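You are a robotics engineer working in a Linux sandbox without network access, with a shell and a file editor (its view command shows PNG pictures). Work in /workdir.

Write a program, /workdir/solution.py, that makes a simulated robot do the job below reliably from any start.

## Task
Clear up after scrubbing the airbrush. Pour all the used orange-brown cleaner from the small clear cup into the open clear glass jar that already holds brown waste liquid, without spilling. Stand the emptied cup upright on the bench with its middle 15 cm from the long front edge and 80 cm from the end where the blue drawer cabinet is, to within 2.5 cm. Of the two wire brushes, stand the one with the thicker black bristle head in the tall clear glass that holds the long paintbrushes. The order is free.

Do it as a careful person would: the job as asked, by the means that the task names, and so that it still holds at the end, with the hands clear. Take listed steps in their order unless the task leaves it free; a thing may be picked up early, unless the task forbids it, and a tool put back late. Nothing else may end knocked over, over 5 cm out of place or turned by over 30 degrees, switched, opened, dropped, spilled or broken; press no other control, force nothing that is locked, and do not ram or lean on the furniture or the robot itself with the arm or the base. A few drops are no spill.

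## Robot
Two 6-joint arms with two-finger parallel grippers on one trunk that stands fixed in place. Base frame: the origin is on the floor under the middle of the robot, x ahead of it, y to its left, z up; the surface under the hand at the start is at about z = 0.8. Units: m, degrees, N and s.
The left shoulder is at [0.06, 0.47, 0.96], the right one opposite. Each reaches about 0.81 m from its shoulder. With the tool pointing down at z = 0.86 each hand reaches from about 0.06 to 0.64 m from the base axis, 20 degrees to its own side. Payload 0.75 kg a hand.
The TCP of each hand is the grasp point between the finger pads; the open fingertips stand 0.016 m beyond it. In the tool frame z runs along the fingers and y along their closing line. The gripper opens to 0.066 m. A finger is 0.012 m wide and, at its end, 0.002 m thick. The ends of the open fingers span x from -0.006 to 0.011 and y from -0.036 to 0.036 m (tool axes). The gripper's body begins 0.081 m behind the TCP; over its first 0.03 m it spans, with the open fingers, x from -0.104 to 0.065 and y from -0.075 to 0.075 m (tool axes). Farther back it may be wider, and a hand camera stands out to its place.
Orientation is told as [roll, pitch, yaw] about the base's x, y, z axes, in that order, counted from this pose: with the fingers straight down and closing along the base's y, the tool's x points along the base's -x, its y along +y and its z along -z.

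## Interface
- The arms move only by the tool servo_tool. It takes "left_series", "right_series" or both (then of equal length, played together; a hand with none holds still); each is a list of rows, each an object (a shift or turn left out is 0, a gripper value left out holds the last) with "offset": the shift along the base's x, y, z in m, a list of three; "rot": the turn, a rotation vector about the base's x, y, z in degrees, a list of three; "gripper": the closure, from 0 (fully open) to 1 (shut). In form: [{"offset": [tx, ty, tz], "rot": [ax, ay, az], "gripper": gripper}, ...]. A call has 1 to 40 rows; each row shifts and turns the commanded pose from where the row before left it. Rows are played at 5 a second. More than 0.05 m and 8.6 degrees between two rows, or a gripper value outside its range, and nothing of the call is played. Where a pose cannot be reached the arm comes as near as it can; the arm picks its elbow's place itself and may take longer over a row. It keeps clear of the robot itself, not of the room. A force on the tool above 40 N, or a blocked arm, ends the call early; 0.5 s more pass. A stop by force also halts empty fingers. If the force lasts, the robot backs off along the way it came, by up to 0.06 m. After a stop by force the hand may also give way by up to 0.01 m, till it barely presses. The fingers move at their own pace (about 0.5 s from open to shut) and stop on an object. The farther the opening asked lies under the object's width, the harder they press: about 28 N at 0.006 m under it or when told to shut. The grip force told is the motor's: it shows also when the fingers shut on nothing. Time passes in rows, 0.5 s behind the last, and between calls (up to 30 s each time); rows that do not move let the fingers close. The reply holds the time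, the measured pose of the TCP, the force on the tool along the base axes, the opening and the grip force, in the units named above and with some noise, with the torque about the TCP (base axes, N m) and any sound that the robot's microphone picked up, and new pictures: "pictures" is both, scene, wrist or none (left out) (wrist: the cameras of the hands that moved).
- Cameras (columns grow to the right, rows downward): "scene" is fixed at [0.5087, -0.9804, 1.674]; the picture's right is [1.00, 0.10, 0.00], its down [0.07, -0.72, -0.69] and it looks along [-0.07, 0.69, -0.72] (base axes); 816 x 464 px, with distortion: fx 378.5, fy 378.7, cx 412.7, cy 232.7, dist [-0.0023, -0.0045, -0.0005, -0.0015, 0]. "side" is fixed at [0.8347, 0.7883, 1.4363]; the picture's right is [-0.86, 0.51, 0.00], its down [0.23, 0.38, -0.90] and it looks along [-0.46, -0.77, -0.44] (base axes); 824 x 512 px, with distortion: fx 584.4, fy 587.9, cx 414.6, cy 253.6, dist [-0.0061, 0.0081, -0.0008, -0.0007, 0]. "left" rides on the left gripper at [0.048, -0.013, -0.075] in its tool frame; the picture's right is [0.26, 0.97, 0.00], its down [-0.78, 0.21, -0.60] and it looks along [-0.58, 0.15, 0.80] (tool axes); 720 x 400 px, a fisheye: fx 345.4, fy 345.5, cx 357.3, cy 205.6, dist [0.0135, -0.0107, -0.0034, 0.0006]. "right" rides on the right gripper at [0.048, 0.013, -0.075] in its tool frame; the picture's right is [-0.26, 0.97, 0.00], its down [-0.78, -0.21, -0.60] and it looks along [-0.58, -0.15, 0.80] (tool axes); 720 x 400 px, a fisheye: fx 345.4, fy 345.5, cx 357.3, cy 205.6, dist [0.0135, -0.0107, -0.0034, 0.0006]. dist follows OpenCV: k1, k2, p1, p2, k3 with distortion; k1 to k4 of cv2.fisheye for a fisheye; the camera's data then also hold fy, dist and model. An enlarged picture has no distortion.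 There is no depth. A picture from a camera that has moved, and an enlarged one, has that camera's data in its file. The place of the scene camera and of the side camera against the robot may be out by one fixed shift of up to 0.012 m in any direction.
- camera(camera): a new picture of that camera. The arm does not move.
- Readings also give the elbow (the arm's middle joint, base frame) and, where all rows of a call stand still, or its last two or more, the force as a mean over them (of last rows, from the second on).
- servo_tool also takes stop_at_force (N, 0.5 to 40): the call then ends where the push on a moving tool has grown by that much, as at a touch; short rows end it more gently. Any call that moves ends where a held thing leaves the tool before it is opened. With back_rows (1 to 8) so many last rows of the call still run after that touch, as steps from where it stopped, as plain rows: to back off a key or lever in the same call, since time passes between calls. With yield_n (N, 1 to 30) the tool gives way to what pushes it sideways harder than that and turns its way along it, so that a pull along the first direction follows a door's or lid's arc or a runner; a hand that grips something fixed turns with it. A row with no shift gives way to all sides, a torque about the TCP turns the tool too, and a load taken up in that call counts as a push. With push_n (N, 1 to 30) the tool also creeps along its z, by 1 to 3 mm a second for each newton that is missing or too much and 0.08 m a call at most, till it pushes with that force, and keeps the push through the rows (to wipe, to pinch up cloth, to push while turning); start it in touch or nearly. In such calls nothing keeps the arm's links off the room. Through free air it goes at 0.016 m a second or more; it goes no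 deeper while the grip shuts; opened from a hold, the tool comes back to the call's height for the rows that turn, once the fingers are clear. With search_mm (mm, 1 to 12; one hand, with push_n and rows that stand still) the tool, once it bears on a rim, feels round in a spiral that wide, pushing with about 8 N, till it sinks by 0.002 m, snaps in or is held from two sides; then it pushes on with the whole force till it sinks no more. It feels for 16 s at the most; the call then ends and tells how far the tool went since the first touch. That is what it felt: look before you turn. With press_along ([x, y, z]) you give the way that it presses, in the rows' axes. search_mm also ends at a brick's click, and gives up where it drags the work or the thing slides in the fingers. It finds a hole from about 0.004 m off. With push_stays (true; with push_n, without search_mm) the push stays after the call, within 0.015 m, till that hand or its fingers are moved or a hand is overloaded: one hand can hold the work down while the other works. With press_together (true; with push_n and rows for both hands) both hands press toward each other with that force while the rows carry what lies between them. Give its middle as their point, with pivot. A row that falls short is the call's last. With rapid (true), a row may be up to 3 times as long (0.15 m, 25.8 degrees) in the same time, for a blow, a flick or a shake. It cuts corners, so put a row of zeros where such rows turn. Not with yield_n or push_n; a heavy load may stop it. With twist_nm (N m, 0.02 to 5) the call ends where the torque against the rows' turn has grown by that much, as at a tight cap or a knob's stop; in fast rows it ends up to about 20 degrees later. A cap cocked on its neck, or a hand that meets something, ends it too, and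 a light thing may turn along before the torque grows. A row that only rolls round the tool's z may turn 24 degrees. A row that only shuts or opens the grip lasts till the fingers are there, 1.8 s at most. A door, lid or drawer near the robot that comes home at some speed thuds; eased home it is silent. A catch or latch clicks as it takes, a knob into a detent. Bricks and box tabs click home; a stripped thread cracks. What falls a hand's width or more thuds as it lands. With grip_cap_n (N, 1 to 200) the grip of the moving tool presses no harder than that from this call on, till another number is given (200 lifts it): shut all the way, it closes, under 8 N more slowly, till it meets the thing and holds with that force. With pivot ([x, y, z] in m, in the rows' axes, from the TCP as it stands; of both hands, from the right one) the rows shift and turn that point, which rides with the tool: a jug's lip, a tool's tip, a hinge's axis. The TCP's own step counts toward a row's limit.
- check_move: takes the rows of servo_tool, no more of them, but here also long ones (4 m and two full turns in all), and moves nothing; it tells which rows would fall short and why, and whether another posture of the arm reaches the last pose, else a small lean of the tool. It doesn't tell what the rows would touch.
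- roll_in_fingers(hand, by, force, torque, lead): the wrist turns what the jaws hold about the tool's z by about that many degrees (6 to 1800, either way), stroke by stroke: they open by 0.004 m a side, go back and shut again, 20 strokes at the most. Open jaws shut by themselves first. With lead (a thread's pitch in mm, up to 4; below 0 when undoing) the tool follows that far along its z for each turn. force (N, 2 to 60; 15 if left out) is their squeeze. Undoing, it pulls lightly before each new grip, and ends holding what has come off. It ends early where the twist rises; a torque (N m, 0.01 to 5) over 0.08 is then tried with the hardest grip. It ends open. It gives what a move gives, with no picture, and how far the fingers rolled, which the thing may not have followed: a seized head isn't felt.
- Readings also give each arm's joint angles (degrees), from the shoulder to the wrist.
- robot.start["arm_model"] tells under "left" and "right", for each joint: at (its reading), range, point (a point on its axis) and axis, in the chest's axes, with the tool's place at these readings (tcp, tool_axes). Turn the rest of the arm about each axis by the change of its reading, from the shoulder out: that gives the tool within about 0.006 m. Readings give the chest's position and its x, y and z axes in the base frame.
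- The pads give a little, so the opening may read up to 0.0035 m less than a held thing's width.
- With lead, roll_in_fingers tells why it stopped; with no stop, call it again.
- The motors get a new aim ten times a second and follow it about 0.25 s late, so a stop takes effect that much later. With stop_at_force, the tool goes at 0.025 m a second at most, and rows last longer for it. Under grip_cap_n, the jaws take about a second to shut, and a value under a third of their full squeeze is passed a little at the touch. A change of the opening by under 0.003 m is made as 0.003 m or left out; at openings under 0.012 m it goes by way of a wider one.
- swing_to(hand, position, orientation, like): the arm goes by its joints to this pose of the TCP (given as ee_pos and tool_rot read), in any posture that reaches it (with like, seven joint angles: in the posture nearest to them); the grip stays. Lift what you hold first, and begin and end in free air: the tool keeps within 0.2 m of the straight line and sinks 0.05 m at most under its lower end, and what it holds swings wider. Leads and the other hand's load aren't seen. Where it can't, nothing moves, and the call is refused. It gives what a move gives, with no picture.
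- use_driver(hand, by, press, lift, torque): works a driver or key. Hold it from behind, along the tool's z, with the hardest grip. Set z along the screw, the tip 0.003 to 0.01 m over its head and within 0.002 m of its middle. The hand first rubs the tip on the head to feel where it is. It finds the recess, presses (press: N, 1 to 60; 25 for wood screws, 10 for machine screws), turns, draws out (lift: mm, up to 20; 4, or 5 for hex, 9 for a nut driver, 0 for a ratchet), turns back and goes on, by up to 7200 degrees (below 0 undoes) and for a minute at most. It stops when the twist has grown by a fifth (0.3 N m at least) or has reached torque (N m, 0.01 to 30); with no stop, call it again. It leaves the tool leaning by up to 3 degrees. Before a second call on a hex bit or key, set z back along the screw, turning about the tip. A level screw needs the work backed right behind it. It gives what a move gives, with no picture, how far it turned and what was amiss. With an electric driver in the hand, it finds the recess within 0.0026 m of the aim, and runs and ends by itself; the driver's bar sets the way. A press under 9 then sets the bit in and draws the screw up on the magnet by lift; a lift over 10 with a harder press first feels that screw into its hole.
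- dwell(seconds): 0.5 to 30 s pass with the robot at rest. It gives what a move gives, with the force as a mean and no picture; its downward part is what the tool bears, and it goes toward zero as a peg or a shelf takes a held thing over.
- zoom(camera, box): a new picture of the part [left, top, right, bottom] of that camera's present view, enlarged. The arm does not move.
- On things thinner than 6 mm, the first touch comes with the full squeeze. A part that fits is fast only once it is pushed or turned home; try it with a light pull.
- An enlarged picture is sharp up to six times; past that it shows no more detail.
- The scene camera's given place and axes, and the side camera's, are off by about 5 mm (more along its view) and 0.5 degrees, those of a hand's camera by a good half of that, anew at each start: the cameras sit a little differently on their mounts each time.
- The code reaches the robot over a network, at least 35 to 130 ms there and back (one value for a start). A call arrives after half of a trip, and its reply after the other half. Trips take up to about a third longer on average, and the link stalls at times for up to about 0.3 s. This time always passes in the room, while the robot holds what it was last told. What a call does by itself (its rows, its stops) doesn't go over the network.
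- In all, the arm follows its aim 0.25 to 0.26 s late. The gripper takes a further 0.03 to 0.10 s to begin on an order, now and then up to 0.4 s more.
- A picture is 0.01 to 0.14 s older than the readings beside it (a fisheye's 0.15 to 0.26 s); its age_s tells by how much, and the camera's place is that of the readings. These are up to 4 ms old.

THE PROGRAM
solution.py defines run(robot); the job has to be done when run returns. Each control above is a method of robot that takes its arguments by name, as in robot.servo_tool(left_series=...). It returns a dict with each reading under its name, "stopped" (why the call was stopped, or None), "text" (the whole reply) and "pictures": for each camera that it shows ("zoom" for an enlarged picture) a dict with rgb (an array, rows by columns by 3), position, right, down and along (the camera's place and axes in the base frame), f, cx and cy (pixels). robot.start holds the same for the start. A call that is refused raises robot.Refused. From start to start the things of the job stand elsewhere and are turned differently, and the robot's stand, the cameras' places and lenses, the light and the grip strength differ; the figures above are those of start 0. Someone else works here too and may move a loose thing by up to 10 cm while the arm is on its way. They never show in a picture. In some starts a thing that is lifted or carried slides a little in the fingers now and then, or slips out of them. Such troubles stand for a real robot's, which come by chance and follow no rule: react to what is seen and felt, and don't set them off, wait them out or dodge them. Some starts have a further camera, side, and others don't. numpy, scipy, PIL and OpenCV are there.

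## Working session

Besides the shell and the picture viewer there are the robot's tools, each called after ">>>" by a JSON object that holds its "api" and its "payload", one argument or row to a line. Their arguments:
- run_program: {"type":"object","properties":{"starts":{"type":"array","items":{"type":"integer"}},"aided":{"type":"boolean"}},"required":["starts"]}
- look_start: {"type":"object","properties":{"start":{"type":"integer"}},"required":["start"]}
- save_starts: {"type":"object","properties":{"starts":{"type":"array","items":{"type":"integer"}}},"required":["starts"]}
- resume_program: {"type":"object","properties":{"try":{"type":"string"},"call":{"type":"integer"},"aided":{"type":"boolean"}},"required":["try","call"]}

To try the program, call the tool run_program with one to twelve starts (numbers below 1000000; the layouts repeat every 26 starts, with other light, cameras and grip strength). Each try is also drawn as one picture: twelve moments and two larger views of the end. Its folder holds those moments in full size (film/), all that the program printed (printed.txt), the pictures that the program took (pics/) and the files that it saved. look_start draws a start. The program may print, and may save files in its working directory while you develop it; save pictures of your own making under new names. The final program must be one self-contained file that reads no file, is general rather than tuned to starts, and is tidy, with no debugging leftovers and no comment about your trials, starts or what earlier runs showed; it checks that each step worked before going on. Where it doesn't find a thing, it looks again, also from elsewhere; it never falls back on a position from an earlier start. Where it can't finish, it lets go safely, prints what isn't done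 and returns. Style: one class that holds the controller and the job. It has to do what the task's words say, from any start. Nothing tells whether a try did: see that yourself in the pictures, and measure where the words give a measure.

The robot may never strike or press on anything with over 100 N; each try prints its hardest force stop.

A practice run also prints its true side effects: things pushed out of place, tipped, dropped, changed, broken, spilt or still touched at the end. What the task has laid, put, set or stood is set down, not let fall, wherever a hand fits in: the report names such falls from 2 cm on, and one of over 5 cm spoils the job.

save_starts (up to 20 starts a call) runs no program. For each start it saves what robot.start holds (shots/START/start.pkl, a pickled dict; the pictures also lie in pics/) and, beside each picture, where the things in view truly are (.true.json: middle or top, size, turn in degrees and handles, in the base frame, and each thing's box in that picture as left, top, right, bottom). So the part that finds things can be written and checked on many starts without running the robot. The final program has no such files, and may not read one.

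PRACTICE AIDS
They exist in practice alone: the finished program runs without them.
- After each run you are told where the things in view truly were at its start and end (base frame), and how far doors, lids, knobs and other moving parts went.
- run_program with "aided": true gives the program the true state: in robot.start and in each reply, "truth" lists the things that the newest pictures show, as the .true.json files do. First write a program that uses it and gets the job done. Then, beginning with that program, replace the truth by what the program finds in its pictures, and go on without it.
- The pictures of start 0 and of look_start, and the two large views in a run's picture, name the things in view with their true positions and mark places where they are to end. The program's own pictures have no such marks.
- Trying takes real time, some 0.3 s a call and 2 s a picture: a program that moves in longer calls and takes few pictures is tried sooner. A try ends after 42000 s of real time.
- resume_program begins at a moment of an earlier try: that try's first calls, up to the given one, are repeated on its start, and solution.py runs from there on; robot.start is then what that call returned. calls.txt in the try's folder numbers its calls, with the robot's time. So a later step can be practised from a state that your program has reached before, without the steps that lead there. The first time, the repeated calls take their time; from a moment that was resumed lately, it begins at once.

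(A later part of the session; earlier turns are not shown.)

>>> {"api": "run_program", "payload": {
  "starts": [0],
  "aided": true
}}

```text
start 0: the program ran to its end; ended at 218 s after 154 calls; force stops 0; side effects: none; picture: runs/006_start0/film.png
truly, at the start (base frame, m): small plastic cup middle [0.667, -0.152, 0.816], turned -90.0 degrees; waste jar middle [0.506, -0.338, 0.847], turned -18.0 degrees; front bench strip top [0.38, -0.15, 0.8], turned -90.0 degrees; big cleaning brush middle [0.412, -0.05, 0.804], turned -90.0 degrees; tall glass middle [0.408, 0.073, 0.875], turned -41.0 degrees; art brush middle [0.427, 0.065, 0.926], turned -23.0 degrees; art brush middle [0.429, 0.076, 0.926], turned 9.0 degrees; art brush middle [0.407, 0.093, 0.924], turned 54.0 degrees; art brush middle [0.42, 0.091, 0.926], turned 57.0 degrees; whole airbrush middle [0.665, 0.45, 0.877], turned -90.0 degrees; air hose middle [0.645, 0.447, 0.813]; airbrush stand middle [0.675, 0.46, 0.846], turned -90.0 degrees
truly, at the end (base frame, m): small plastic cup middle [0.388, -0.157, 0.816], turned -128.0 degrees; waste jar middle [0.506, -0.338, 0.847], turned -18.0 degrees; front bench strip top [0.38, -0.15, 0.8], turned -90.0 degrees; big cleaning brush middle [0.412, -0.05, 0.804], turned -90.0 degrees; tall glass middle [0.408, 0.073, 0.875], turned -41.0 degrees; art brush middle [0.427, 0.065, 0.926], turned -23.0 degrees; art brush middle [0.42, 0.091, 0.926], turned 57.0 degrees; art brush middle [0.407, 0.093, 0.924], turned 54.0 degrees; art brush middle [0.429, 0.076, 0.926], turned 9.0 degrees; airbrush handle middle [0.607, -0.076, 0.806], turned -6.0 degrees; air valve middle [0.636, -0.031, 0.806], turned 51.0 degrees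; spring guide middle [0.656, -0.048, 0.805], turned 9.0 degrees; chuck nut middle [0.664, -0.025, 0.804], turned 179.0 degrees; needle case middle [0.684, 0.044, 0.808], turned 69.0 degrees; airbrush body middle [0.656, -0.097, 0.808], turned 101.0 degrees; needle guide middle [0.679, -0.039, 0.803], turned -174.0 degrees
truly, parts that move: pliers handle turns from 0 (shut) to 28 (open) degrees: -0 at the start, -0 to -0 on the way, -0 at the end; turntable plate turns from 0 (shut) to 360 (open) degrees: 0 at the start, 0 to 0 on the way, 0 at the end; regulator knob turns from 0 (shut) to 280 (open) degrees: 0 at the start, 0 to 0 on the way, 0 at the end; spray trigger slides from 0 (shut) to 3 (open) mm: -0 at the start, -0 to -0 on the way, -0 at the end; compressor power key slides from 0 (shut) to 2 (open) mm: -0 at the start, -0 to -0 on the way, -0 at the end
```

```bash
cd /workdir; sed -e "s/'name': //; s/'size': \[[^]]*\], //; s/'foot_top_z'/ft/" runs/006_start0/log.txt | cut -c1-260 | grep -v "err left"; ls runs/006_start0/pics | grep png | tr '\n' ' '
```

```text
  err right [ 0.9  0.4  0.  -2.5  0.8 -0.9  0.1 -0.4 -0.1] [-0.1  1.5 -0.8 -0.1  0.3 -0. ]
pre call 46 t 88.6 [ 0.641  -0.164   0.9022] q [28. 41. 68. -0. 29. -0.] F [-17.2, -8.6, 2.4] w 0.066 0.1
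  err right [ 0.7  0.4 -0.3 -2.5  1.1 -1.   0.2 -0.4 -0.1] [-0.2  1.4  0.7 -0.1  0.8 -0. ]
near call 55 t 98.4 [ 0.6567 -0.1556  0.8649] q [28. 47. 64.  1. 27. -1.] F [23.6, 11.6, -4.6] w 0.056 0.1
  err right [ 0.7  0.4 -0.3 -2.5  1.1 -1.1  0.2 -0.4 -0.1] [-0.2  1.4  1.  -0.1  0.9 -0. ]
at call 62 t 105.1 [ 0.6675 -0.1524  0.8335] q [28. 52. 60. -1. 26.  1.] F [16.5, 8.6, -3.7] w 0.056 0.0
[ 0.6665 -0.1522  0.8336]
grip call 65 t 109.2 [ 0.6666 -0.1528  0.8326] q [28. 52. 60. -0. 26. -0.] F [3.2, 2.4, -0.5] w 0.0354 4.1
{'small plastic cup', 'centre': [0.667, -0.152, 0.817], 'yaw': -90.0, 'tilt': 1, ft: [0.801, 0.833]}
lift call 69 t 111.7 [ 0.6672 -0.1506  0.8764] q [28. 49. 57.  0. 32. -0.] F [-0.6, 1.5, -8.6] w 0.0354 4.2
lift call 71 t 115.2 [ 0.6206 -0.1751  0.9938] q [28. 31. 68.  0. 40.  0.] F [21.5, 9.7, 1.0] w 0.0353 3.9
{'small plastic cup', 'centre': [0.62, -0.174, 0.979], 'yaw': -90.0, 'tilt': 1, ft: [0.963, 0.995]}
[(-110, 3, 0.0, 4), (-100, 12, 0.0, 3), (-90, 20, 0.0, 3), (-80, 24, 0.0, 3), (-70, 16, 0.0, 3), (-60, 7, 0.0, 3), (90, 5, 0.0, 3), (100, 14, 0.0, 3), (110, 23, 0.0, 3), (120, 23, 0.0, 3), (130, 14, 0.0, 3), (140, 5, 0.0, 3)]
over call 76 t 121.1 [ 0.4947 -0.3122  0.9787] q [ 36.  28.  77. -41.  91. 111.] F [-14.5, -10.6, -3.2] w 0.0343 4.1
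over call 79 t 124.1 [ 0.4976 -0.3153  0.9395] q [ 35.  30.  81. -40.  85. 115.] F [-8.7, -7.7, -0.6] w 0.0343 4.6
[ 0.4971 -0.3141  0.9406]
pour 15 call 80 t 126.0 [ 0.4971 -0.3157  0.9364] q [ 30.  27.  80. -27.  81. 107.] F [11.7, 7.3, -2.5] w 0.0343 4.0
  miss [-0.0005 -0.0001 -0.005 ]
{'small plastic cup', 'centre': [0.496, -0.307, 0.924], 'yaw': 179.0, 'tilt': 17, ft: [0.902, 0.947]}
pour 30 call 83 t 128.2 [ 0.4992 -0.3173  0.9426] q [ 24.  23.  81. -12.  77.  98.] F [11.2, 5.9, -3.2] w 0.0343 4.0
  miss [0.0005 0.0009 0.001 ]
{'small plastic cup', 'centre': [0.498, -0.306, 0.933], 'yaw': -179.0, 'tilt': 33, ft: [0.906, 0.96]}
pour 45 call 86 t 130.3 [ 0.5004 -0.3218  0.9417] q [17. 23. 81.  3. 76. 87.] F [-0.6, 0.7, -2.2] w 0.0343 4.2
  miss [ 0.0004 -0.      0.0017]
{'small plastic cup', 'centre': [0.499, -0.308, 0.935], 'yaw': -175.0, 'tilt': 48, ft: [0.906, 0.965]}
pour 60 call 89 t 132.5 [ 0.5009 -0.3266  0.9393] q [10. 25. 80. 18. 78. 76.] F [-16.9, -2.7, -3.1] w 0.0343 4.9
  miss [-0.0006 -0.0005  0.0037]
{'small plastic cup', 'centre': [0.499, -0.311, 0.937], 'yaw': -171.0, 'tilt': 63, ft: [0.907, 0.967]}
pour 75 call 92 t 134.6 [ 0.5035 -0.3311  0.9303] q [ 4. 29. 80. 33. 83. 67.] F [-15.0, -0.4, -0.6] w 0.0343 4.0
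  miss [ 0.0002 -0.0003  0.0005]
{'small plastic cup', 'centre': [0.501, -0.315, 0.932], 'yaw': -165.0, 'tilt': 78, ft: [0.904, 0.96]}
pour 90 call 95 t 136.7 [ 0.5064 -0.337   0.93  ] q [-1. 34. 78. 44. 89. 60.] F [-12.5, 0.7, 0.3] w 0.0343 4.2
  miss [ 0.0013 -0.0013  0.0005]
{'small plastic cup', 'centre': [0.504, -0.322, 0.935], 'yaw': -160.0, 'tilt': 93, ft: [0.909, 0.961]}
pour 105 call 98 t 138.9 [ 0.5071 -0.3415  0.9282] q [-5. 40. 76. 55. 98. 56.] F [-16.7, 2.8, 2.4] w 0.0343 4.8
  miss [ 0.0003 -0.0012  0.0003]
{'small plastic cup', 'centre': [0.506, -0.328, 0.938], 'yaw': -153.0, 'tilt': 108, ft: [0.908, 0.967]}
pour 120 call 101 t 141.0 [ 0.5086 -0.3449  0.9258] q [ -7.  47.  74.  66. 105.  53.] F [-16.4, 3.4, 3.3] w 0.0343 4.1
  miss [ 0.0003 -0.0005  0.0006]
{'small plastic cup', 'centre': [0.508, -0.334, 0.938], 'yaw': -148.0, 'tilt': 123, ft: [0.908, 0.968]}
above call 113 t 156.2 [ 0.3896 -0.1495  0.8494] q [ 61.  28. 103. -54.  55. 116.] F [-5.9, -10.1, 0.9] w 0.0344 4.3
   STOP call 114 stopped in row 2 (right hand): the force on the tool changed by as much as was asked; the commanded pose now lies on the row's line, as far along as the tool got
down call 114 t 157.3 [ 0.3891 -0.1503  0.8471] q [ 61.  28. 103. -54.  55. 116.] F [-3.6, -5.8, -1.7] w 0.0344 3.9
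[ 0.3895 -0.15    0.8336]
{'small plastic cup', 'centre': [0.388, -0.157, 0.816], 'yaw': -128.0, 'tilt': 0, ft: [0.8, 0.832]}
  err right [ 0.6  0.3 -0.1 -2.5  0.9 -1.1  0.1 -0.4 -0.1] [-0.2  1.5  0.6 -0.1  0.9  0.2]
   STOP call 133 stopped in row 2 (right hand): the force on the tool changed by as much as was asked; the commanded pose now lies on the row's line, as far along as the tool got
touch call 133 t 186.3 [ 0.448  -0.0545  0.8266] q [  43.   45.   67.   13.   58. -143.] F [-5.8, -6.7, -1.3] w 0.0204 0.0
[ 0.45   -0.0541  0.8165]
grip call 134 t 189.4 [ 0.4478 -0.0538  0.8272] q [  43.   45.   67.   13.   58. -143.] F [-5.9, -4.6, -0.4] w 0.0 1.8
lift call 137 t 191.2 [ 0.4536 -0.051   0.9007] q [  43.   41.   60.   12.   69. -140.] F [-0.9, 0.5, -6.9] w 0.0 1.5
{'big cleaning brush', 'centre': [0.412, -0.05, 0.804], 'yaw': -90.0, 'tilt': 90, ft: [0.8, 0.808]}
[ 0.1163  0.118   0.1191  0.1196  0.1196  0.0681 -0.018   0.1159  0.1137  0.111   0.108   0.1048  0.1014 -0.347  -0.3504 -0.3536 -0.3565 -0.3591 -0.3613 -0.4098 -0.5441 -0.6759 -0.8058 -0.9344
 -0.9992 -0.8684 -0.7367 -0.6034 -0.4683 -0.3497 -0.3463 -0.3429 -0.3395 -0.3363 -0.3334 -0.3308] 3
{'big cleaning brush', 'centre': [0.412, -0.05, 0.804], 'yaw': -90.0, 'tilt': 90, ft: [0.8, 0.808]}
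{'big cleaning brush', 'centre': [0.412, -0.05, 0.804], 'yaw': -90.0, 'tilt': 90, ft: [0.8, 0.808]}
{'big cleaning brush', 'centre': [0.412, -0.05, 0.804], 'yaw': -90.0, 'tilt': 90, ft: [0.8, 0.808]}
real 325.92371678352356 cpu 22.265914993
000_left.png 000_right.png 000_scene.png 000_side.png 003_right.png 008_right.png 012_right.png 020_right.png 025_right.png 030_left.png 035_left.png 039_left.png 047_left.png 052_left.png 054_scene.png 055_side.png 060_right.png 061_zoom.png 071_right.png 072_zoom.png 078_zoom.png 079_zoom.png 081_zoom.png 082_zoom.png 083_zoom.png 088_right.png 089_zoom.png 090_zoom.png 094_right.png 099_right.png 100_zoom.png 102_right.png 103_zoom.png 105_right.png 106_zoom.png 108_right.png 109_zoom.png 112_right.png 113_zoom.png 115_right.png 116_zoom.png 118_right.png 119_zoom.png 121_right.png 122_zoom.png 128_right.png 129_zoom.png 139_right.png 140_zoom.png 141_zoom.png 149_right.png 160_zoom.png 161_zoom.png 163_right.png 172_zoom.png 178_zoom.png 180_zoom.png 
```

```bash
cd /workdir && ls -la && cat build.sh && wc -l src/*
```

```text
total 164
drwxr-xr-x  9 agent agent  4096 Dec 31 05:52 .
drwxr-xr-x 22 root  root   4096 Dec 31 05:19 ..
drwxr-xr-x  2 agent agent  4096 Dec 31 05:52 __pycache__
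-rwxr-xr-x  1 agent agent   145 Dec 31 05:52 build.sh
-rw-r--r--  1 agent agent  1575 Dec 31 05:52 dev0.py
-rw-r--r--  1 agent agent  1357 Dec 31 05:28 exp1.py
-rw-r--r--  1 agent agent  1465 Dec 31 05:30 exp2.py
-rw-r--r--  1 agent agent  1274 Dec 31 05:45 exp3.py
-rw-r--r--  1 agent agent  4667 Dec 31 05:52 exp4.py
-rw-r--r--  1 agent agent   314 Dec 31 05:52 fake.py
-rw-r--r--  1 agent agent  2262 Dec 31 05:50 geo.py
-rw-r--r--  1 agent agent  1153 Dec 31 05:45 kin.py
-rw-r--r--  1 agent agent  3168 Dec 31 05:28 lib0.py
-rw-r--r--  1 agent agent   800 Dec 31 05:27 mont.py
drwxr-xr-x  2 agent agent  4096 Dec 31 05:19 pics
-rw-r--r--  1 agent agent  6714 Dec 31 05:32 reg.py
drwxr-xr-x  8 agent agent  4096 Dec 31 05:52 runs
drwxr-xr-x 28 agent agent  4096 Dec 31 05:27 shots
-rw-r--r--  1 agent agent 33792 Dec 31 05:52 solution.py
drwxr-xr-x  2 agent agent  4096 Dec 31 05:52 src
drwxr-xr-x  3 agent agent  4096 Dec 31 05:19 start0
-rw-r--r--  1 agent agent   696 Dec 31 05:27 summ.py
-rw-r--r--  1 agent agent   837 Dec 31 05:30 t1.py
-rw-r--r--  1 agent agent  1826 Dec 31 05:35 t2.py
-rw-r--r--  1 agent agent  1781 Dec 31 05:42 t3.py
-rw-r--r--  1 agent agent  2284 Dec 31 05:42 t4.py
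-rw-r--r--  1 agent agent   585 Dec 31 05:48 t5.py
-rw-r--r--  1 agent agent  2465 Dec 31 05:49 t6.py
-rw-r--r--  1 agent agent  2085 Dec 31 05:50 t7.py
drwxr-xr-x  2 agent agent  4096 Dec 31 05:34 v
#!/bin/bash
cd /workdir; cat src/*.py > solution.py; if [ -n "$1" ]; then cat dev0.py "$@" >> solution.py; fi; python3 -m py_compile solution.py
   29 src/a_head.py
    9 src/a_things.py
  220 src/b_geometry.py
  296 src/d_control.py
  554 total
```

```bash
cd /workdir && cat src/a_head.py src/a_things.py src/b_geometry.py
```

```text
"""Clear up after scrubbing an airbrush.

The cameras and joint readings are first calibrated on the grain of the bench. The cup is
then emptied into the waste jar and stood at its place, and the thick wire brush is stood
head up in the tall glass. Lengths are in metres and angles in radians.
"""
from types import SimpleNamespace as Record

import cv2
import numpy as np
from scipy.spatial.transform import Rotation

X, Y, Z = np.eye(3)
DEG = np.pi / 180
HANDS = ("right", "left")
BENCH = 0.8

# The arm: the real ones of its seven readings, and the margins kept from their limits.
JOINTS = [0, 1, 3, 4, 5, 6]
LEAST_ELBOW, LEAST_WRIST, LIMIT_MARGIN = 31 * DEG, 14 * DEG, 4 * DEG
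FULL_OPENING = 0.066
FINGERTIP = np.array([0.002, 0.0, 0.016])

# How far off may be: six joint readings, a camera's turn and place on its mount, an arm's foot.
HAND_DOUBT = np.r_[np.array([1, 0.7, 0.7, 3.5, 1.7, 1.7, 0.4, 0.4, 0.4]) * DEG, [0.004] * 3, [0.001] * 3]
FIXED_DOUBT = np.r_[np.full(9, 0.4 * DEG), [0.008] * 3, [0.001] * 3]
PICTURE_DOUBT = np.r_[np.full(3, 0.12 * DEG), [0.0006] * 3]


# Postures to look from: metres ahead of the shoulder, inward and over the bench; heading and tilt.
SURVEY = [(0.33, 0.28, 0.32, 20, -8), (0.38, 0.22, 0.31, 100, 0), (0.38, 0.14, 0.31, 165, -10),
          (0.34, 0.24, 0.31, -75, 10), (0.30, -0.16, 0.32, -45, -5)]

# Outlines to keep clear of, as (radius, height), and the height of the odds and ends that lie about.
OUTLINES = {"cup": [(0.02, 0.032)], "jar": [(0.037, 0.096)], "glass": [(0.033, 0.15), (0.04, 0.242)]}
LOW_THINGS = 0.03


# ---------------------------------------------------------------- geometry

def norm(v):
    return np.linalg.norm(v, axis=-1)


def unit(v):
    return v / norm(v)[..., None]


def inv(rot):
    return np.swapaxes(rot, -1, -2)


def apply(rot, v):
    return (rot @ np.asarray(v)[..., None])[..., 0]


def turn(axis, angle):
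    """Rotation matrices about one axis, for any number of angles."""
    cross = np.cross(np.eye(3), axis)
    angle = np.asarray(angle, float)[..., None, None]
    return np.eye(3) + np.sin(angle) * cross + (1 - np.cos(angle)) * (cross @ cross)


def from_vector(v):
    return Rotation.from_rotvec(v).as_matrix()


def to_vector(rot):
    return Rotation.from_matrix(rot).as_rotvec()


def from_axes(axes):
    return Rotation.from_matrix(np.array(axes).T).as_matrix()


def angle_about(axis, u, v):
    return np.arctan2(np.cross(u, v) @ axis, (u * v).sum(-1) - (u @ axis) * (v @ axis))


def aim(heading, tilt=0.0, lean=0.0):
    """A tool that points down, then tilts toward its heading and leans to the left of it."""
    return turn(Z, heading) @ turn(X, lean) @ turn(-Y, tilt) @ np.diag([-1.0, 1.0, -1.0])


def combinations(*values):
    return [v.ravel() for v in np.meshgrid(*values, indexing="ij")]


def box(xs, ys, zs, step):
    return np.transpose(combinations(*[np.linspace(a, b, int((b - a) / step) + 2) for a, b in (xs, ys, zs)]))


def grid(low, high, step, z=BENCH):
    """Points of a level plane: rows along x, columns along y."""
    x, y = np.meshgrid(np.arange(low[0], high[0], step), np.arange(low[1], high[1], step), indexing="ij")
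    return np.stack([x, y, np.full(x.shape, z)], -1)


def hand_shape(opening):
    """Points on the fingers, rail, camera, housing and wrist, in the tool's frame."""
    back, edge, outer, side = combinations(np.linspace(0, 0.076, 16), [-1, 0, 1], [0, 1], [-1, 1])
    fingers = FINGERTIP + np.c_[edge * np.minimum(0.006 + 0.335 * back, 0.029),
                                side * (opening / 2 + outer * np.minimum(0.002 + 0.46 * back, 0.026)), -back]
    return np.vstack([fingers,
                      box((-0.028, 0.028), (-0.077, 0.077), (-0.108, -0.065), 0.022),
                      box((0.04, 0.067), (-0.025, 0.025), (-0.093, -0.067), 0.02),
                      box((-0.112, -0.03), (-0.025, 0.025), (-0.145, -0.088), 0.03),
                      box((-0.03, 0.03), (-0.03, 0.03), (-0.23, -0.11), 0.04)])


def forward(arm, q):
    """The TCP's place and turn at these joint angles, and each joint's point and axis."""
    rot, shift, points, axes = np.eye(3), np.zeros(3), [], []
    for point, axis, angle in zip(arm.points, arm.axes, np.moveaxis(q - arm.zero, -1, 0)):
        points.append(rot @ point + shift)
        axes.append(rot @ axis)
        step = turn(axis, angle)
        shift, rot = shift + apply(rot, point - step @ point), rot @ step
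    return rot @ arm.tcp + shift, rot @ arm.rot, points, axes


def inverse(arm, place, rot):
    """Joint angles for TCP poses, with the elbow up and the wrist bent forward."""
    axes, (shoulder, elbow, wrist) = arm.axes, arm.points[[1, 2, 4]]
    upper, fore, across, along = elbow - shoulder, wrist - elbow, arm.rot[:, 0], arm.rot[:, 2]
    rest = rot @ arm.rot.T
    reach = place + rest @ (wrist - arm.tcp) - shoulder
    waist = angle_about(axes[0], wrist - shoulder, reach)
    reach = apply(turn(axes[0], -waist), reach)
    cosine = (norm(reach) ** 2 - upper @ upper - fore @ fore) / (2 * norm(upper) * norm(fore))
    bend = np.arccos(np.clip(cosine, -1, 1)) - angle_about(axes[2], upper, fore)
    lift = angle_about(axes[1], upper + turn(axes[2], bend) @ fore, reach)
    rest = inv(turn(axes[0], waist) @ turn(axes[1], lift + bend)) @ rest
    pitch = np.arccos(np.clip(rest @ along @ unit(fore), -1, 1)) - angle_about(axes[4], fore, along)
    twist = angle_about(axes[3], turn(axes[4], pitch) @ along, rest @ along)
    roll = angle_about(axes[5], across, inv(turn(axes[3], twist) @ turn(axes[4], pitch)) @ rest @ across)
    q = arm.zero + np.stack([waist, lift, bend, twist, pitch, roll], -1)
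    return (q + np.pi) % (2 * np.pi) - np.pi


def slack(arm, q):
    """How far the nearest joint is from a limit; below zero where a pose is out of reach."""
    return np.minimum(q - arm.limits[:, 0], arm.limits[:, 1] - q).min(-1)


# ---------------------------------------------------------------- pictures

def project(view, points):
    local = (points - view.place) @ view.rot
    k = view.dist
    if view.fisheye:
        radius = np.hypot(local[..., 0], local[..., 1]) + 1e-12
        angle = np.minimum(np.arctan2(radius, local[..., 2]), 1.5)
        s = angle * angle
        flat = local[..., :2] * (angle * (1 + s * (k[0] + s * (k[1] + s * (k[2] + s * k[3])))) / radius)[..., None]
    else:
        flat = np.clip(local[..., :2] / np.maximum(local[..., 2:], 1e-4), -9, 9)
        if k is not None:
            s = np.minimum((flat ** 2).sum(-1, keepdims=True), 2)
            skew = np.array([k[3], k[2]])
            flat = flat * (1 + s * (k[0] + s * k[1]) + 2 * (flat @ skew)[..., None]) + s * skew
    return (flat * view.focal + view.centre).astype(np.float32)


def in_picture(view, pixels):
    rows, columns = view.rgb.shape[:2]
    u, v = pixels[..., 0], pixels[..., 1]
    return (u > 1) & (u < columns - 2) & (v > 1) & (v < rows - 2)


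def flatten(view, plane):
    """The picture drawn on a grid of points, and which of them it shows."""
    pixels = project(view, plane)
    seen = in_picture(view, pixels)
    image = cv2.remap(view.rgb, pixels, None, cv2.INTER_LINEAR, borderMode=cv2.BORDER_REPLICATE)
    shrink = norm(plane[1, 0] - plane[0, 0]) * view.focal[0] / norm(plane - view.place)
    for factor in (2, 4, 8):
        coarse = seen & (shrink > 0.75 * factor)
        if coarse.any():
            image[coarse] = cv2.remap(blur(view.rgb, 0.4 * factor), pixels, None, cv2.INTER_LINEAR)[coarse]
    if view.free is not None:
        seen &= cv2.remap(view.free, pixels, None, cv2.INTER_NEAREST) > 0
    return image, seen


def blur(image, sigma):
    return cv2.GaussianBlur(image, (0, 0), sigma)


def morph(mask, operation, radius):
    disc = cv2.getStructuringElement(cv2.MORPH_ELLIPSE, (2 * round(radius) + 1,) * 2)
    return cv2.morphologyEx(mask.astype(np.uint8), operation, disc) > 0


def shades(image):
    """Brightness, redness and yellowness on log scales, so that exposure only shifts them."""
    red, green, blue = np.moveaxis(np.log(image.astype(np.float32) + 12), -1, 0)
    return np.stack([(red + green + blue) / 3, 3 * (red - green), 2 * (green - blue)], -1)


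def wooden(image):
    red, green, blue = np.moveaxis(image.astype(np.float32), -1, 0)
    return (red > 75) & (red > 1.45 * blue) & (red > 1.08 * green) & (red < 1.75 * green) & (green > 1.12 * blue)


def grain(view, plane):
    """The fine pattern of the bench's top as this picture shows it."""
    step = norm(plane[1, 0] - plane[0, 0])
    image, seen = flatten(view, plane)
    sharp = norm(plane - view.place) ** 2 < 0.007 * view.focal[0] * (view.place[2] - BENCH)
    mask = morph(wooden(image) & seen, cv2.MORPH_CLOSE, 0.008 / step) & seen & sharp
    mask = morph(mask, cv2.MORPH_ERODE, 0.003 / step).astype(np.float32)
    tones = shades(image) * mask[..., None]
    fine, broad = [blur(tones, sigma) / (blur(mask, sigma)[..., None] + 1e-4) for sigma in (1.1, 5)]
    return Record(pattern=np.tanh((fine - broad) / 0.06) * mask[..., None], mask=mask,
                  view=view, place=view.place, rot=view.rot)


def match_grain(one, other, plane, reach, half=14):
    """Rays of two pictures that meet on the same spots of the bench, or None."""
    step, size = norm(plane[1, 0] - plane[0, 0]), 2 * half + 1
    reach = round(reach / step)
    usable = (cv2.blur(one.mask, (size, size)) > 0.85) & (cv2.blur(other.mask, (size, size)) > 0.6)
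    usable = usable[half:-half, half:-half]
    stride = max(8, round(np.sqrt(usable.sum() / 120)))
    padded = cv2.copyMakeBorder(other.pattern, reach, reach, reach, reach, cv2.BORDER_CONSTANT)
    pairs = []
    for i, j in np.argwhere(usable[::stride, ::stride]) * stride:
        fit = cv2.matchTemplate(padded[i:i + size + 2 * reach, j:j + size + 2 * reach],
                                one.pattern[i:i + size, j:j + size], cv2.TM_CCORR_NORMED)
        _, best, _, (b, a) = cv2.minMaxLoc(fit)
        if best < 0.55 or not (0 < a < 2 * reach and 0 < b < 2 * reach):
            continue
        near = fit[a - 1:a + 2, b - 1:b + 2]
        skew = (near[0, 2] + near[2, 0] - near[2, 2] - near[0, 0]) / 4
        bend = np.array([[2 * best - near[2, 1] - near[0, 1], skew], [skew, 2 * best - near[1, 2] - near[1, 0]]])
        if np.linalg.eigvalsh(bend)[0] > 0.008:
            rest = np.linalg.solve(bend, [near[2, 1] - near[0, 1], near[1, 2] - near[1, 0]]) / 2
            spot = plane[i + half, j + half]
            pairs.append((spot, spot + np.r_[np.array([a, b]) - reach + np.clip(rest, -1, 1), 0] * step))
    if len(pairs) < 12:
        return None
    pairs = np.array(pairs)
    _, agree = cv2.findHomography(pairs[:, 0, :2], pairs[:, 1, :2], cv2.RANSAC, 1.3 * step)
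    if agree is None or agree.sum() < max(12, 0.4 * len(pairs)):
        return None
    pairs = pairs[agree.ravel() > 0]
    return [(side.view, (pairs[:, k] - side.place) @ side.rot) for k, side in enumerate((one, other))]


def bench_hits(view, rays):
    """Where rays meet the bench, and how that changes as the camera turns and shifts."""
    rays = rays @ view.rot.T
    reach = rays * (BENCH - view.place[2]) / rays[:, 2:]
    slide = np.eye(3)[:2] - (rays[:, :2] / rays[:, 2:])[..., None] * Z
    return (view.place + reach)[:, :2], np.concatenate([np.cross(reach[:, None], slide), slide], -1)
```

```bash
cd /workdir && cat src/d_control.py
```

```text
class Cleanup:
    """The robot's controller and the job."""

    def __init__(self, robot):
        self.robot = robot
        self.reading = robot.start
        self.arms = {hand: self.read_arm(hand) for hand in HANDS}
        self.errors = {camera: np.zeros(len(HAND_DOUBT)) for camera in robot.start["pictures"]}
        self.fixed = [camera for camera in self.errors if camera not in HANDS]
        self.first = {camera: self.new_view(camera, picture) for camera, picture in robot.start["pictures"].items()}
        self.views, self.links, self.grains = [], [], []
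        self.plane = None
        self.places = {}
        self.paintbrushes = None

    # ------------------------------------------------------------ readings

    def read_arm(self, hand):
        start = self.robot.start
        model, origin, chest = start["arm_model"][hand], start["chest position"], np.array(start["chest axes"])
        limits = np.radians(model["range"])[JOINTS] + [LIMIT_MARGIN, -LIMIT_MARGIN]
        limits[[2, 4], 0] = LEAST_ELBOW, LEAST_WRIST
        return Record(zero=np.radians(model["at"])[JOINTS], limits=limits,
                      points=np.array(model["point"])[JOINTS] @ chest + origin,
                      axes=unit(np.array(model["axis"])[JOINTS] @ chest),
                      tcp=model["tcp"] @ chest + origin, rot=from_axes(model["tool_axes"] @ chest),
                      lag=np.zeros(6), load=np.zeros((0, 3)))

    def read_pose(self, hand):
        """The TCP's place and turn as they are read, and joint angles that agree with them."""
        place = np.array(self.reading[hand + "_ee_pos"])
        rot = Rotation.from_euler("xyz", self.reading[hand + "_tool_rot"], degrees=True).as_matrix() @ aim(0.0)
        q = np.radians(self.reading[hand + "_joint angles"])[JOINTS]
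        near, near_rot, points, axes = forward(self.arms[hand], q)
        change = np.c_[np.cross(axes, near - points), 0.2 * np.array(axes)]
        miss = np.r_[place - near, 0.2 * to_vector(rot @ near_rot.T)]
        return place, rot, q + np.linalg.solve(change @ change.T + 1e-5 * np.eye(6), change @ miss)

    def joints(self, hand):
        return self.read_pose(hand)[2] + self.errors[hand][:6]

    def pose(self, hand, q=None):
        """The TCP's calibrated place and turn, now or at the given joint angles."""
        place, rot, _, _ = forward(self.arms[hand], self.joints(hand) if q is None else q)
        return place + self.errors[hand][12:], rot

    def solve(self, hand, place, rot):
        return inverse(self.arms[hand], place - self.errors[hand][12:], rot)

    def opening(self, hand):
        return self.reading[hand + "_width"]

    # ------------------------------------------------------------ motion

    def servo(self, hand, rows, **options):
        self.reading = self.robot.servo_tool(**{hand + "_series": rows}, **options)
        return self.reading["stopped"]

    def grip(self, hand, opening, force=200):
        closure = float(np.clip(1 - opening / FULL_OPENING, 0, 1))
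        self.servo(hand, [{"gripper": closure}] * 8, grip_cap_n=force)

    def play(self, hand, q):
        """How far each joint trails its command before friction lets it move."""
        arm = self.arms[hand]
        reach = norm((forward(arm, q)[0] - arm.points[1])[:2])
        return np.array([0.15, 0.25 + 1.3 * reach, 0.3, 0.15, 0.2, 0.15]) * DEG

    def follow(self, hand, path, chunk=12, **options):
        """Go through joint angles, one to a row; each chunk starts from the measured pose."""
        arm = self.arms[hand]
        before = self.joints(hand)
        for part in np.array_split(path, -(-len(path) // chunk)):
            q, lag = self.joints(hand), arm.lag
            aims = [q + lag]
            for goal in part + np.linspace(1, 0, len(part) + 1)[1:, None] ** 2 * (q - before):
                play = self.play(hand, goal)
                lag, q = np.clip(lag + 6 * (goal - q), -play, play), goal
                aims += list(self.sweep(hand, aims[-1], goal + lag, 0.045, 8 * DEG))
            places, rots, _, _ = forward(arm, np.array(aims) - self.errors[hand][:6])
            rows = [{"offset": shift.tolist(), "rot": (spin / DEG).tolist()}
                    for shift, spin in zip(np.diff(places, axis=0), to_vector(rots[1:] @ inv(rots[:-1])))]
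            stopped = self.servo(hand, rows + [{}], **options)
            arm.lag, before = np.clip(aims[-1] - self.joints(hand), -play, play), part[-1]
            if stopped:
                return stopped
        return None

    def sweep(self, hand, start, goal, step=0.035, swing=6.5 * DEG):
        """Evenly spaced joint angles from start to goal."""
        places, rots = self.pose(hand, np.linspace(start, goal, 9))
        pace = max(norm(np.diff(places, axis=0)).max() / step, norm(to_vector(rots[1:] @ inv(rots[:-1]))).max() / swing)
        return np.linspace(start, goal, int(8 * pace) + 2)[1:]

    def line(self, hand, place, rot, step=0.02, swing=5 * DEG, start=None):
        """Joint angles that take the TCP straight to a pose."""
        here, here_rot = self.pose(hand, start)
        spin = to_vector(rot @ here_rot.T)
        parts = np.linspace(0, 1, int(max(norm(place - here) / step, norm(spin) / swing)) + 2)[1:, None]
        return self.solve(hand, here + parts * (place - here), from_vector(parts * spin) @ here_rot)

    def go(self, hand, path, **options):
        if slack(self.arms[hand], path).min() < min(-LIMIT_MARGIN, slack(self.arms[hand], self.joints(hand))):
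            raise RuntimeError(f"the {hand} arm cannot reach that far")
        stopped = self.follow(hand, path, **options)
        if stopped:
            raise RuntimeError(f"the {hand} arm {stopped}")

    def move(self, hand, place, rot, step=0.02, within=None):
        """Go straight to a pose; with a tolerance, make up for what the soft joints fall short."""
        for _ in range(6 if within else 1):
            self.go(hand, self.line(hand, place, rot, step))
            if within and norm(self.pose(hand)[0] - place) < within:
                break

    def clearance(self, hand, q, ignore=(), opening=None, load=None):
        """The gap between the hand, its load and forearm and all that stands on the bench."""
        arm = self.arms[hand]
        place, rot, joints, _ = forward(arm, q)
        shape = np.vstack([hand_shape(self.opening(hand) if opening is None else opening),
                           arm.load if load is None else load])
        forearm = np.moveaxis(np.linspace(joints[2], joints[4], 12), 0, -2) - 0.03 * Z
        points = np.concatenate([place[..., None, :] + shape @ inv(rot), forearm], -2)
        gap = points[..., 2] - BENCH - LOW_THINGS if "bench" not in ignore else np.ones(points.shape[:-1])
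        for name, centre in self.places.items():
            if name not in ignore:
                apart = norm(points[..., :2] - centre[:2])
                for radius, height in OUTLINES[name]:
                    gap = np.minimum(gap, np.maximum(apart - radius, points[..., 2] - BENCH - height))
        return gap.min(-1)

    def raised(self, hand, q):
        """A posture above q and drawn in toward the shoulder, higher than all on the bench."""
        place = self.pose(hand, q)[0]
        shoulder = self.arms[hand].points[1]
        out = (place - shoulder) * [1, 1, 0]
        above = shoulder * [1, 1, 0] + unit(out) * np.clip(norm(out), 0.25, 0.52) + (BENCH + 0.33) * Z
        high = self.solve(hand, above, aim(angle_about(Z, X, out), 15 * DEG))
        return np.r_[high[:5], q[5]]

    def travel(self, hand, goal):
        """Go to a posture by the first of several ways that keeps clear."""
        start = self.joints(hand)
        up, down = self.raised(hand, start), self.raised(hand, goal)
        wanted = min(0.04, self.clearance(hand, np.array([start, goal])).min() - 0.003)
        ways = []
        for via in ([], [up], [down], [up, down]):
            stops = [start, *via, goal]
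            path = np.vstack([self.sweep(hand, a, b) for a, b in zip(stops, stops[1:])])
            ways.append((min(self.clearance(hand, path).min(), wanted), path))
        gap, path = max(ways, key=lambda way: way[0])
        if gap < min(0.005, wanted):
            raise RuntimeError(f"no clear way for the {hand} arm")
        self.go(hand, path)

    def park(self, hand):
        shoulder = self.arms[hand].points[1]
        self.travel(hand, self.solve(hand, np.r_[shoulder[:2] + [0.24, 0], BENCH + 0.34], aim(0.0, 10 * DEG)))

    # ------------------------------------------------------------ cameras and calibration

    def new_view(self, camera, picture):
        view = Record(camera=camera, rgb=picture["rgb"], dist=picture.get("dist"),
                      fisheye=picture.get("model") == "fisheye", centre=np.array([picture["cx"], picture["cy"]]),
                      focal=np.array([picture["f"], picture.get("fy", picture["f"])]),
                      offset=np.array(picture["position"]), q=None, free=None, error=np.zeros(6),
                      axes=from_axes([picture["right"], picture["down"], picture["along"]]))
        if camera in HANDS:
            place, rot, view.q = self.read_pose(camera)
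            view.offset, view.axes = (view.offset - place) @ rot, rot.T @ view.axes
        self.place_view(view)
        if camera in HANDS:
            view.free = self.beside_fingers(view)
        return view

    def place_view(self, view):
        """Set a picture's calibrated pose; return how it turns and shifts with each error."""
        error = self.errors[view.camera]
        mount = error[6:12] + view.error
        place, rot, points, axes = np.zeros(3), np.eye(3), np.zeros((6, 3)), np.zeros((6, 3))
        if view.q is not None:
            place, rot, points, axes = forward(self.arms[view.camera], view.q + error[:6])
        view.place = place + rot @ (view.offset + mount[3:]) + error[12:]
        view.rot = rot @ from_vector(mount[:3]) @ view.axes
        on_mount = np.kron(np.eye(2), rot)
        return np.c_[np.c_[axes, np.cross(axes, view.place - points)].T, on_mount, np.eye(6)[:, 3:], on_mount]

    def beside_fingers(self, view):
        """The part of a hand's picture that its fingers leave free."""
        place, rot = self.pose(view.camera)
        shape = hand_shape(self.opening(view.camera) + 1e-4)
        shape = shape[shape[:, 2] > -0.062]
        outline = np.zeros(view.rgb.shape[:2], np.uint8)
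        for side in (-1, 1):
            finger = shape[shape[:, 1] * side > 0, None] + 0.008 * np.r_[np.eye(3), -np.eye(3)]
            pixels = project(view, place + finger.reshape(-1, 3) @ rot.T)
            cv2.fillConvexPoly(outline, cv2.convexHull(pixels.astype(np.int32)), 1)
        grey = morph(~wooden(view.rgb) & (view.rgb.max(-1) < 130), cv2.MORPH_OPEN, 2)
        return (~morph(grey & (outline > 0), cv2.MORPH_DILATE, 3)).astype(np.uint8)

    def picture(self, camera):
        return self.new_view(camera, self.robot.camera(camera=camera)["pictures"][camera])

    def outlook(self, camera, q=None):
        """A camera's pose and lens, now or at the given joint angles, without a new picture."""
        view = Record(**vars(self.first[camera]))
        view.error = np.zeros(6)
        if camera in HANDS:
            view.q = (self.joints(camera) if q is None else q) - self.errors[camera][:6]
        self.place_view(view)
        return view

    def close_ups(self, cameras, points):
        """Enlarged pictures of these points from those of the cameras that have them in view."""
        views = []
        for camera in cameras:
            whole = self.outlook(camera)
            pixels = project(whole, points)
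            if in_picture(whole, pixels).mean() > 0.4:
                size = np.array(whole.rgb.shape[1::-1])
                frame = np.r_[np.maximum(pixels.min(0) - 12, 0), np.minimum(pixels.max(0) + 12, size)]
                reply = self.robot.zoom(camera=camera, box=[int(edge) for edge in frame])
                views.append(self.new_view(camera, reply["pictures"]["zoom"]))
        return views

    def adjust(self, rounds):
        """Fit the errors of joints and mounts so that all pictures agree on the bench's grain."""
        errors = list(self.errors.values()) + [view.error for view in self.views]
        doubt = np.concatenate([HAND_DOUBT if camera in HANDS else FIXED_DOUBT for camera in self.errors]
                               + [PICTURE_DOUBT * (1 if view.camera in HANDS else 0.05) for view in self.views])
        slots = np.split(np.arange(len(doubt)), np.cumsum([len(error) for error in errors])[:-1])
        slot = {id(error): numbers for error, numbers in zip(errors, slots)}
        for _ in range(rounds):
            effect = {id(view): self.place_view(view) for view in self.views}
            stiffness, pull = np.diag(doubt ** -2), -np.concatenate(errors) / doubt ** 2
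            for (one, rays), (other, other_rays) in self.links:
                (spots, change), (other_spots, other_change) = bench_hits(one, rays), bench_hits(other, other_rays)
                miss = spots - other_spots
                weight = 1 / np.hypot(0.0015, norm(miss) * min(1.5, 0.001 / np.median(norm(miss))))
                change = np.concatenate([change @ effect[id(one)], -other_change @ effect[id(other)]], -1)
                change = (change * weight[:, None, None]).reshape(miss.size, -1)
                numbers = np.concatenate([slot[id(error)] for view in (one, other)
                                          for error in (self.errors[view.camera], view.error)])
                np.add.at(stiffness, np.ix_(numbers, numbers), change.T @ change)
                np.add.at(pull, numbers, -change.T @ (miss * weight[:, None]).ravel())
            step = np.linalg.solve(stiffness, pull)
            for error, numbers in zip(errors, slots):
                error += step[numbers]
        for view in self.views:
            self.place_view(view)

    def link(self, new, known, plane, reach, most):
        """Tie a picture to those that share most of the bench with it; return how many it was tied to."""
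        shared = sorted(known, key=lambda other: -(other.mask[::4, ::4] * new.mask[::4, ::4]).sum())
        links = [match_grain(new, other, plane, reach) for other in shared[:most]]
        links = [link for link in links if link]
        self.links += links
        return len(links)

    def calibrate(self, views):
        self.views = list(views)
        for step, reach in ((0.0025, 0.09), (0.0015, 0.012)):
            self.plane, self.links = grid((0.12, -1.1), (0.82, 0.8), step), []
            self.grains = [grain(view, self.plane) for view in views]
            for count, new in enumerate(self.grains):
                self.link(new, self.grains[:count], self.plane, reach, 6)
            self.adjust(6)
        tied = {id(view): view.camera for link in self.links for view, _ in link}
        return all(list(tied.values()).count(hand) >= 3 for hand in HANDS)

    def look(self, hand):
        """A hand's picture, which also refines the calibration for this posture."""
        self.reading = self.robot.dwell(seconds=0.5)
        view = self.picture(hand)
        if self.link(grain(view, self.plane), self.grains, self.plane, 0.012, 3):
            self.views.append(view)
            self.adjust(3)
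        return view

    def survey(self):
        """Picture the bench from above in varied postures and calibrate on these pictures."""
        views = [self.first[hand] for hand in HANDS]
        for hand in HANDS:
            shoulder = self.arms[hand].points[1]
            inward = -np.sign(shoulder[1])
            for ahead, aside, height, heading, tilt in SURVEY:
                place = np.r_[shoulder[:2] + [ahead, inward * aside], BENCH + height]
                self.travel(hand, self.solve(hand, place, aim(inward * heading * DEG, tilt * DEG)))
                self.reading = self.robot.dwell(seconds=0.5)
                views.append(self.picture(hand))
            self.park(hand)
        views = [self.picture(camera) for camera in self.fixed] + views
        if not self.calibrate(views):
            raise RuntimeError("the cameras could not be calibrated on the bench")
        return views
```

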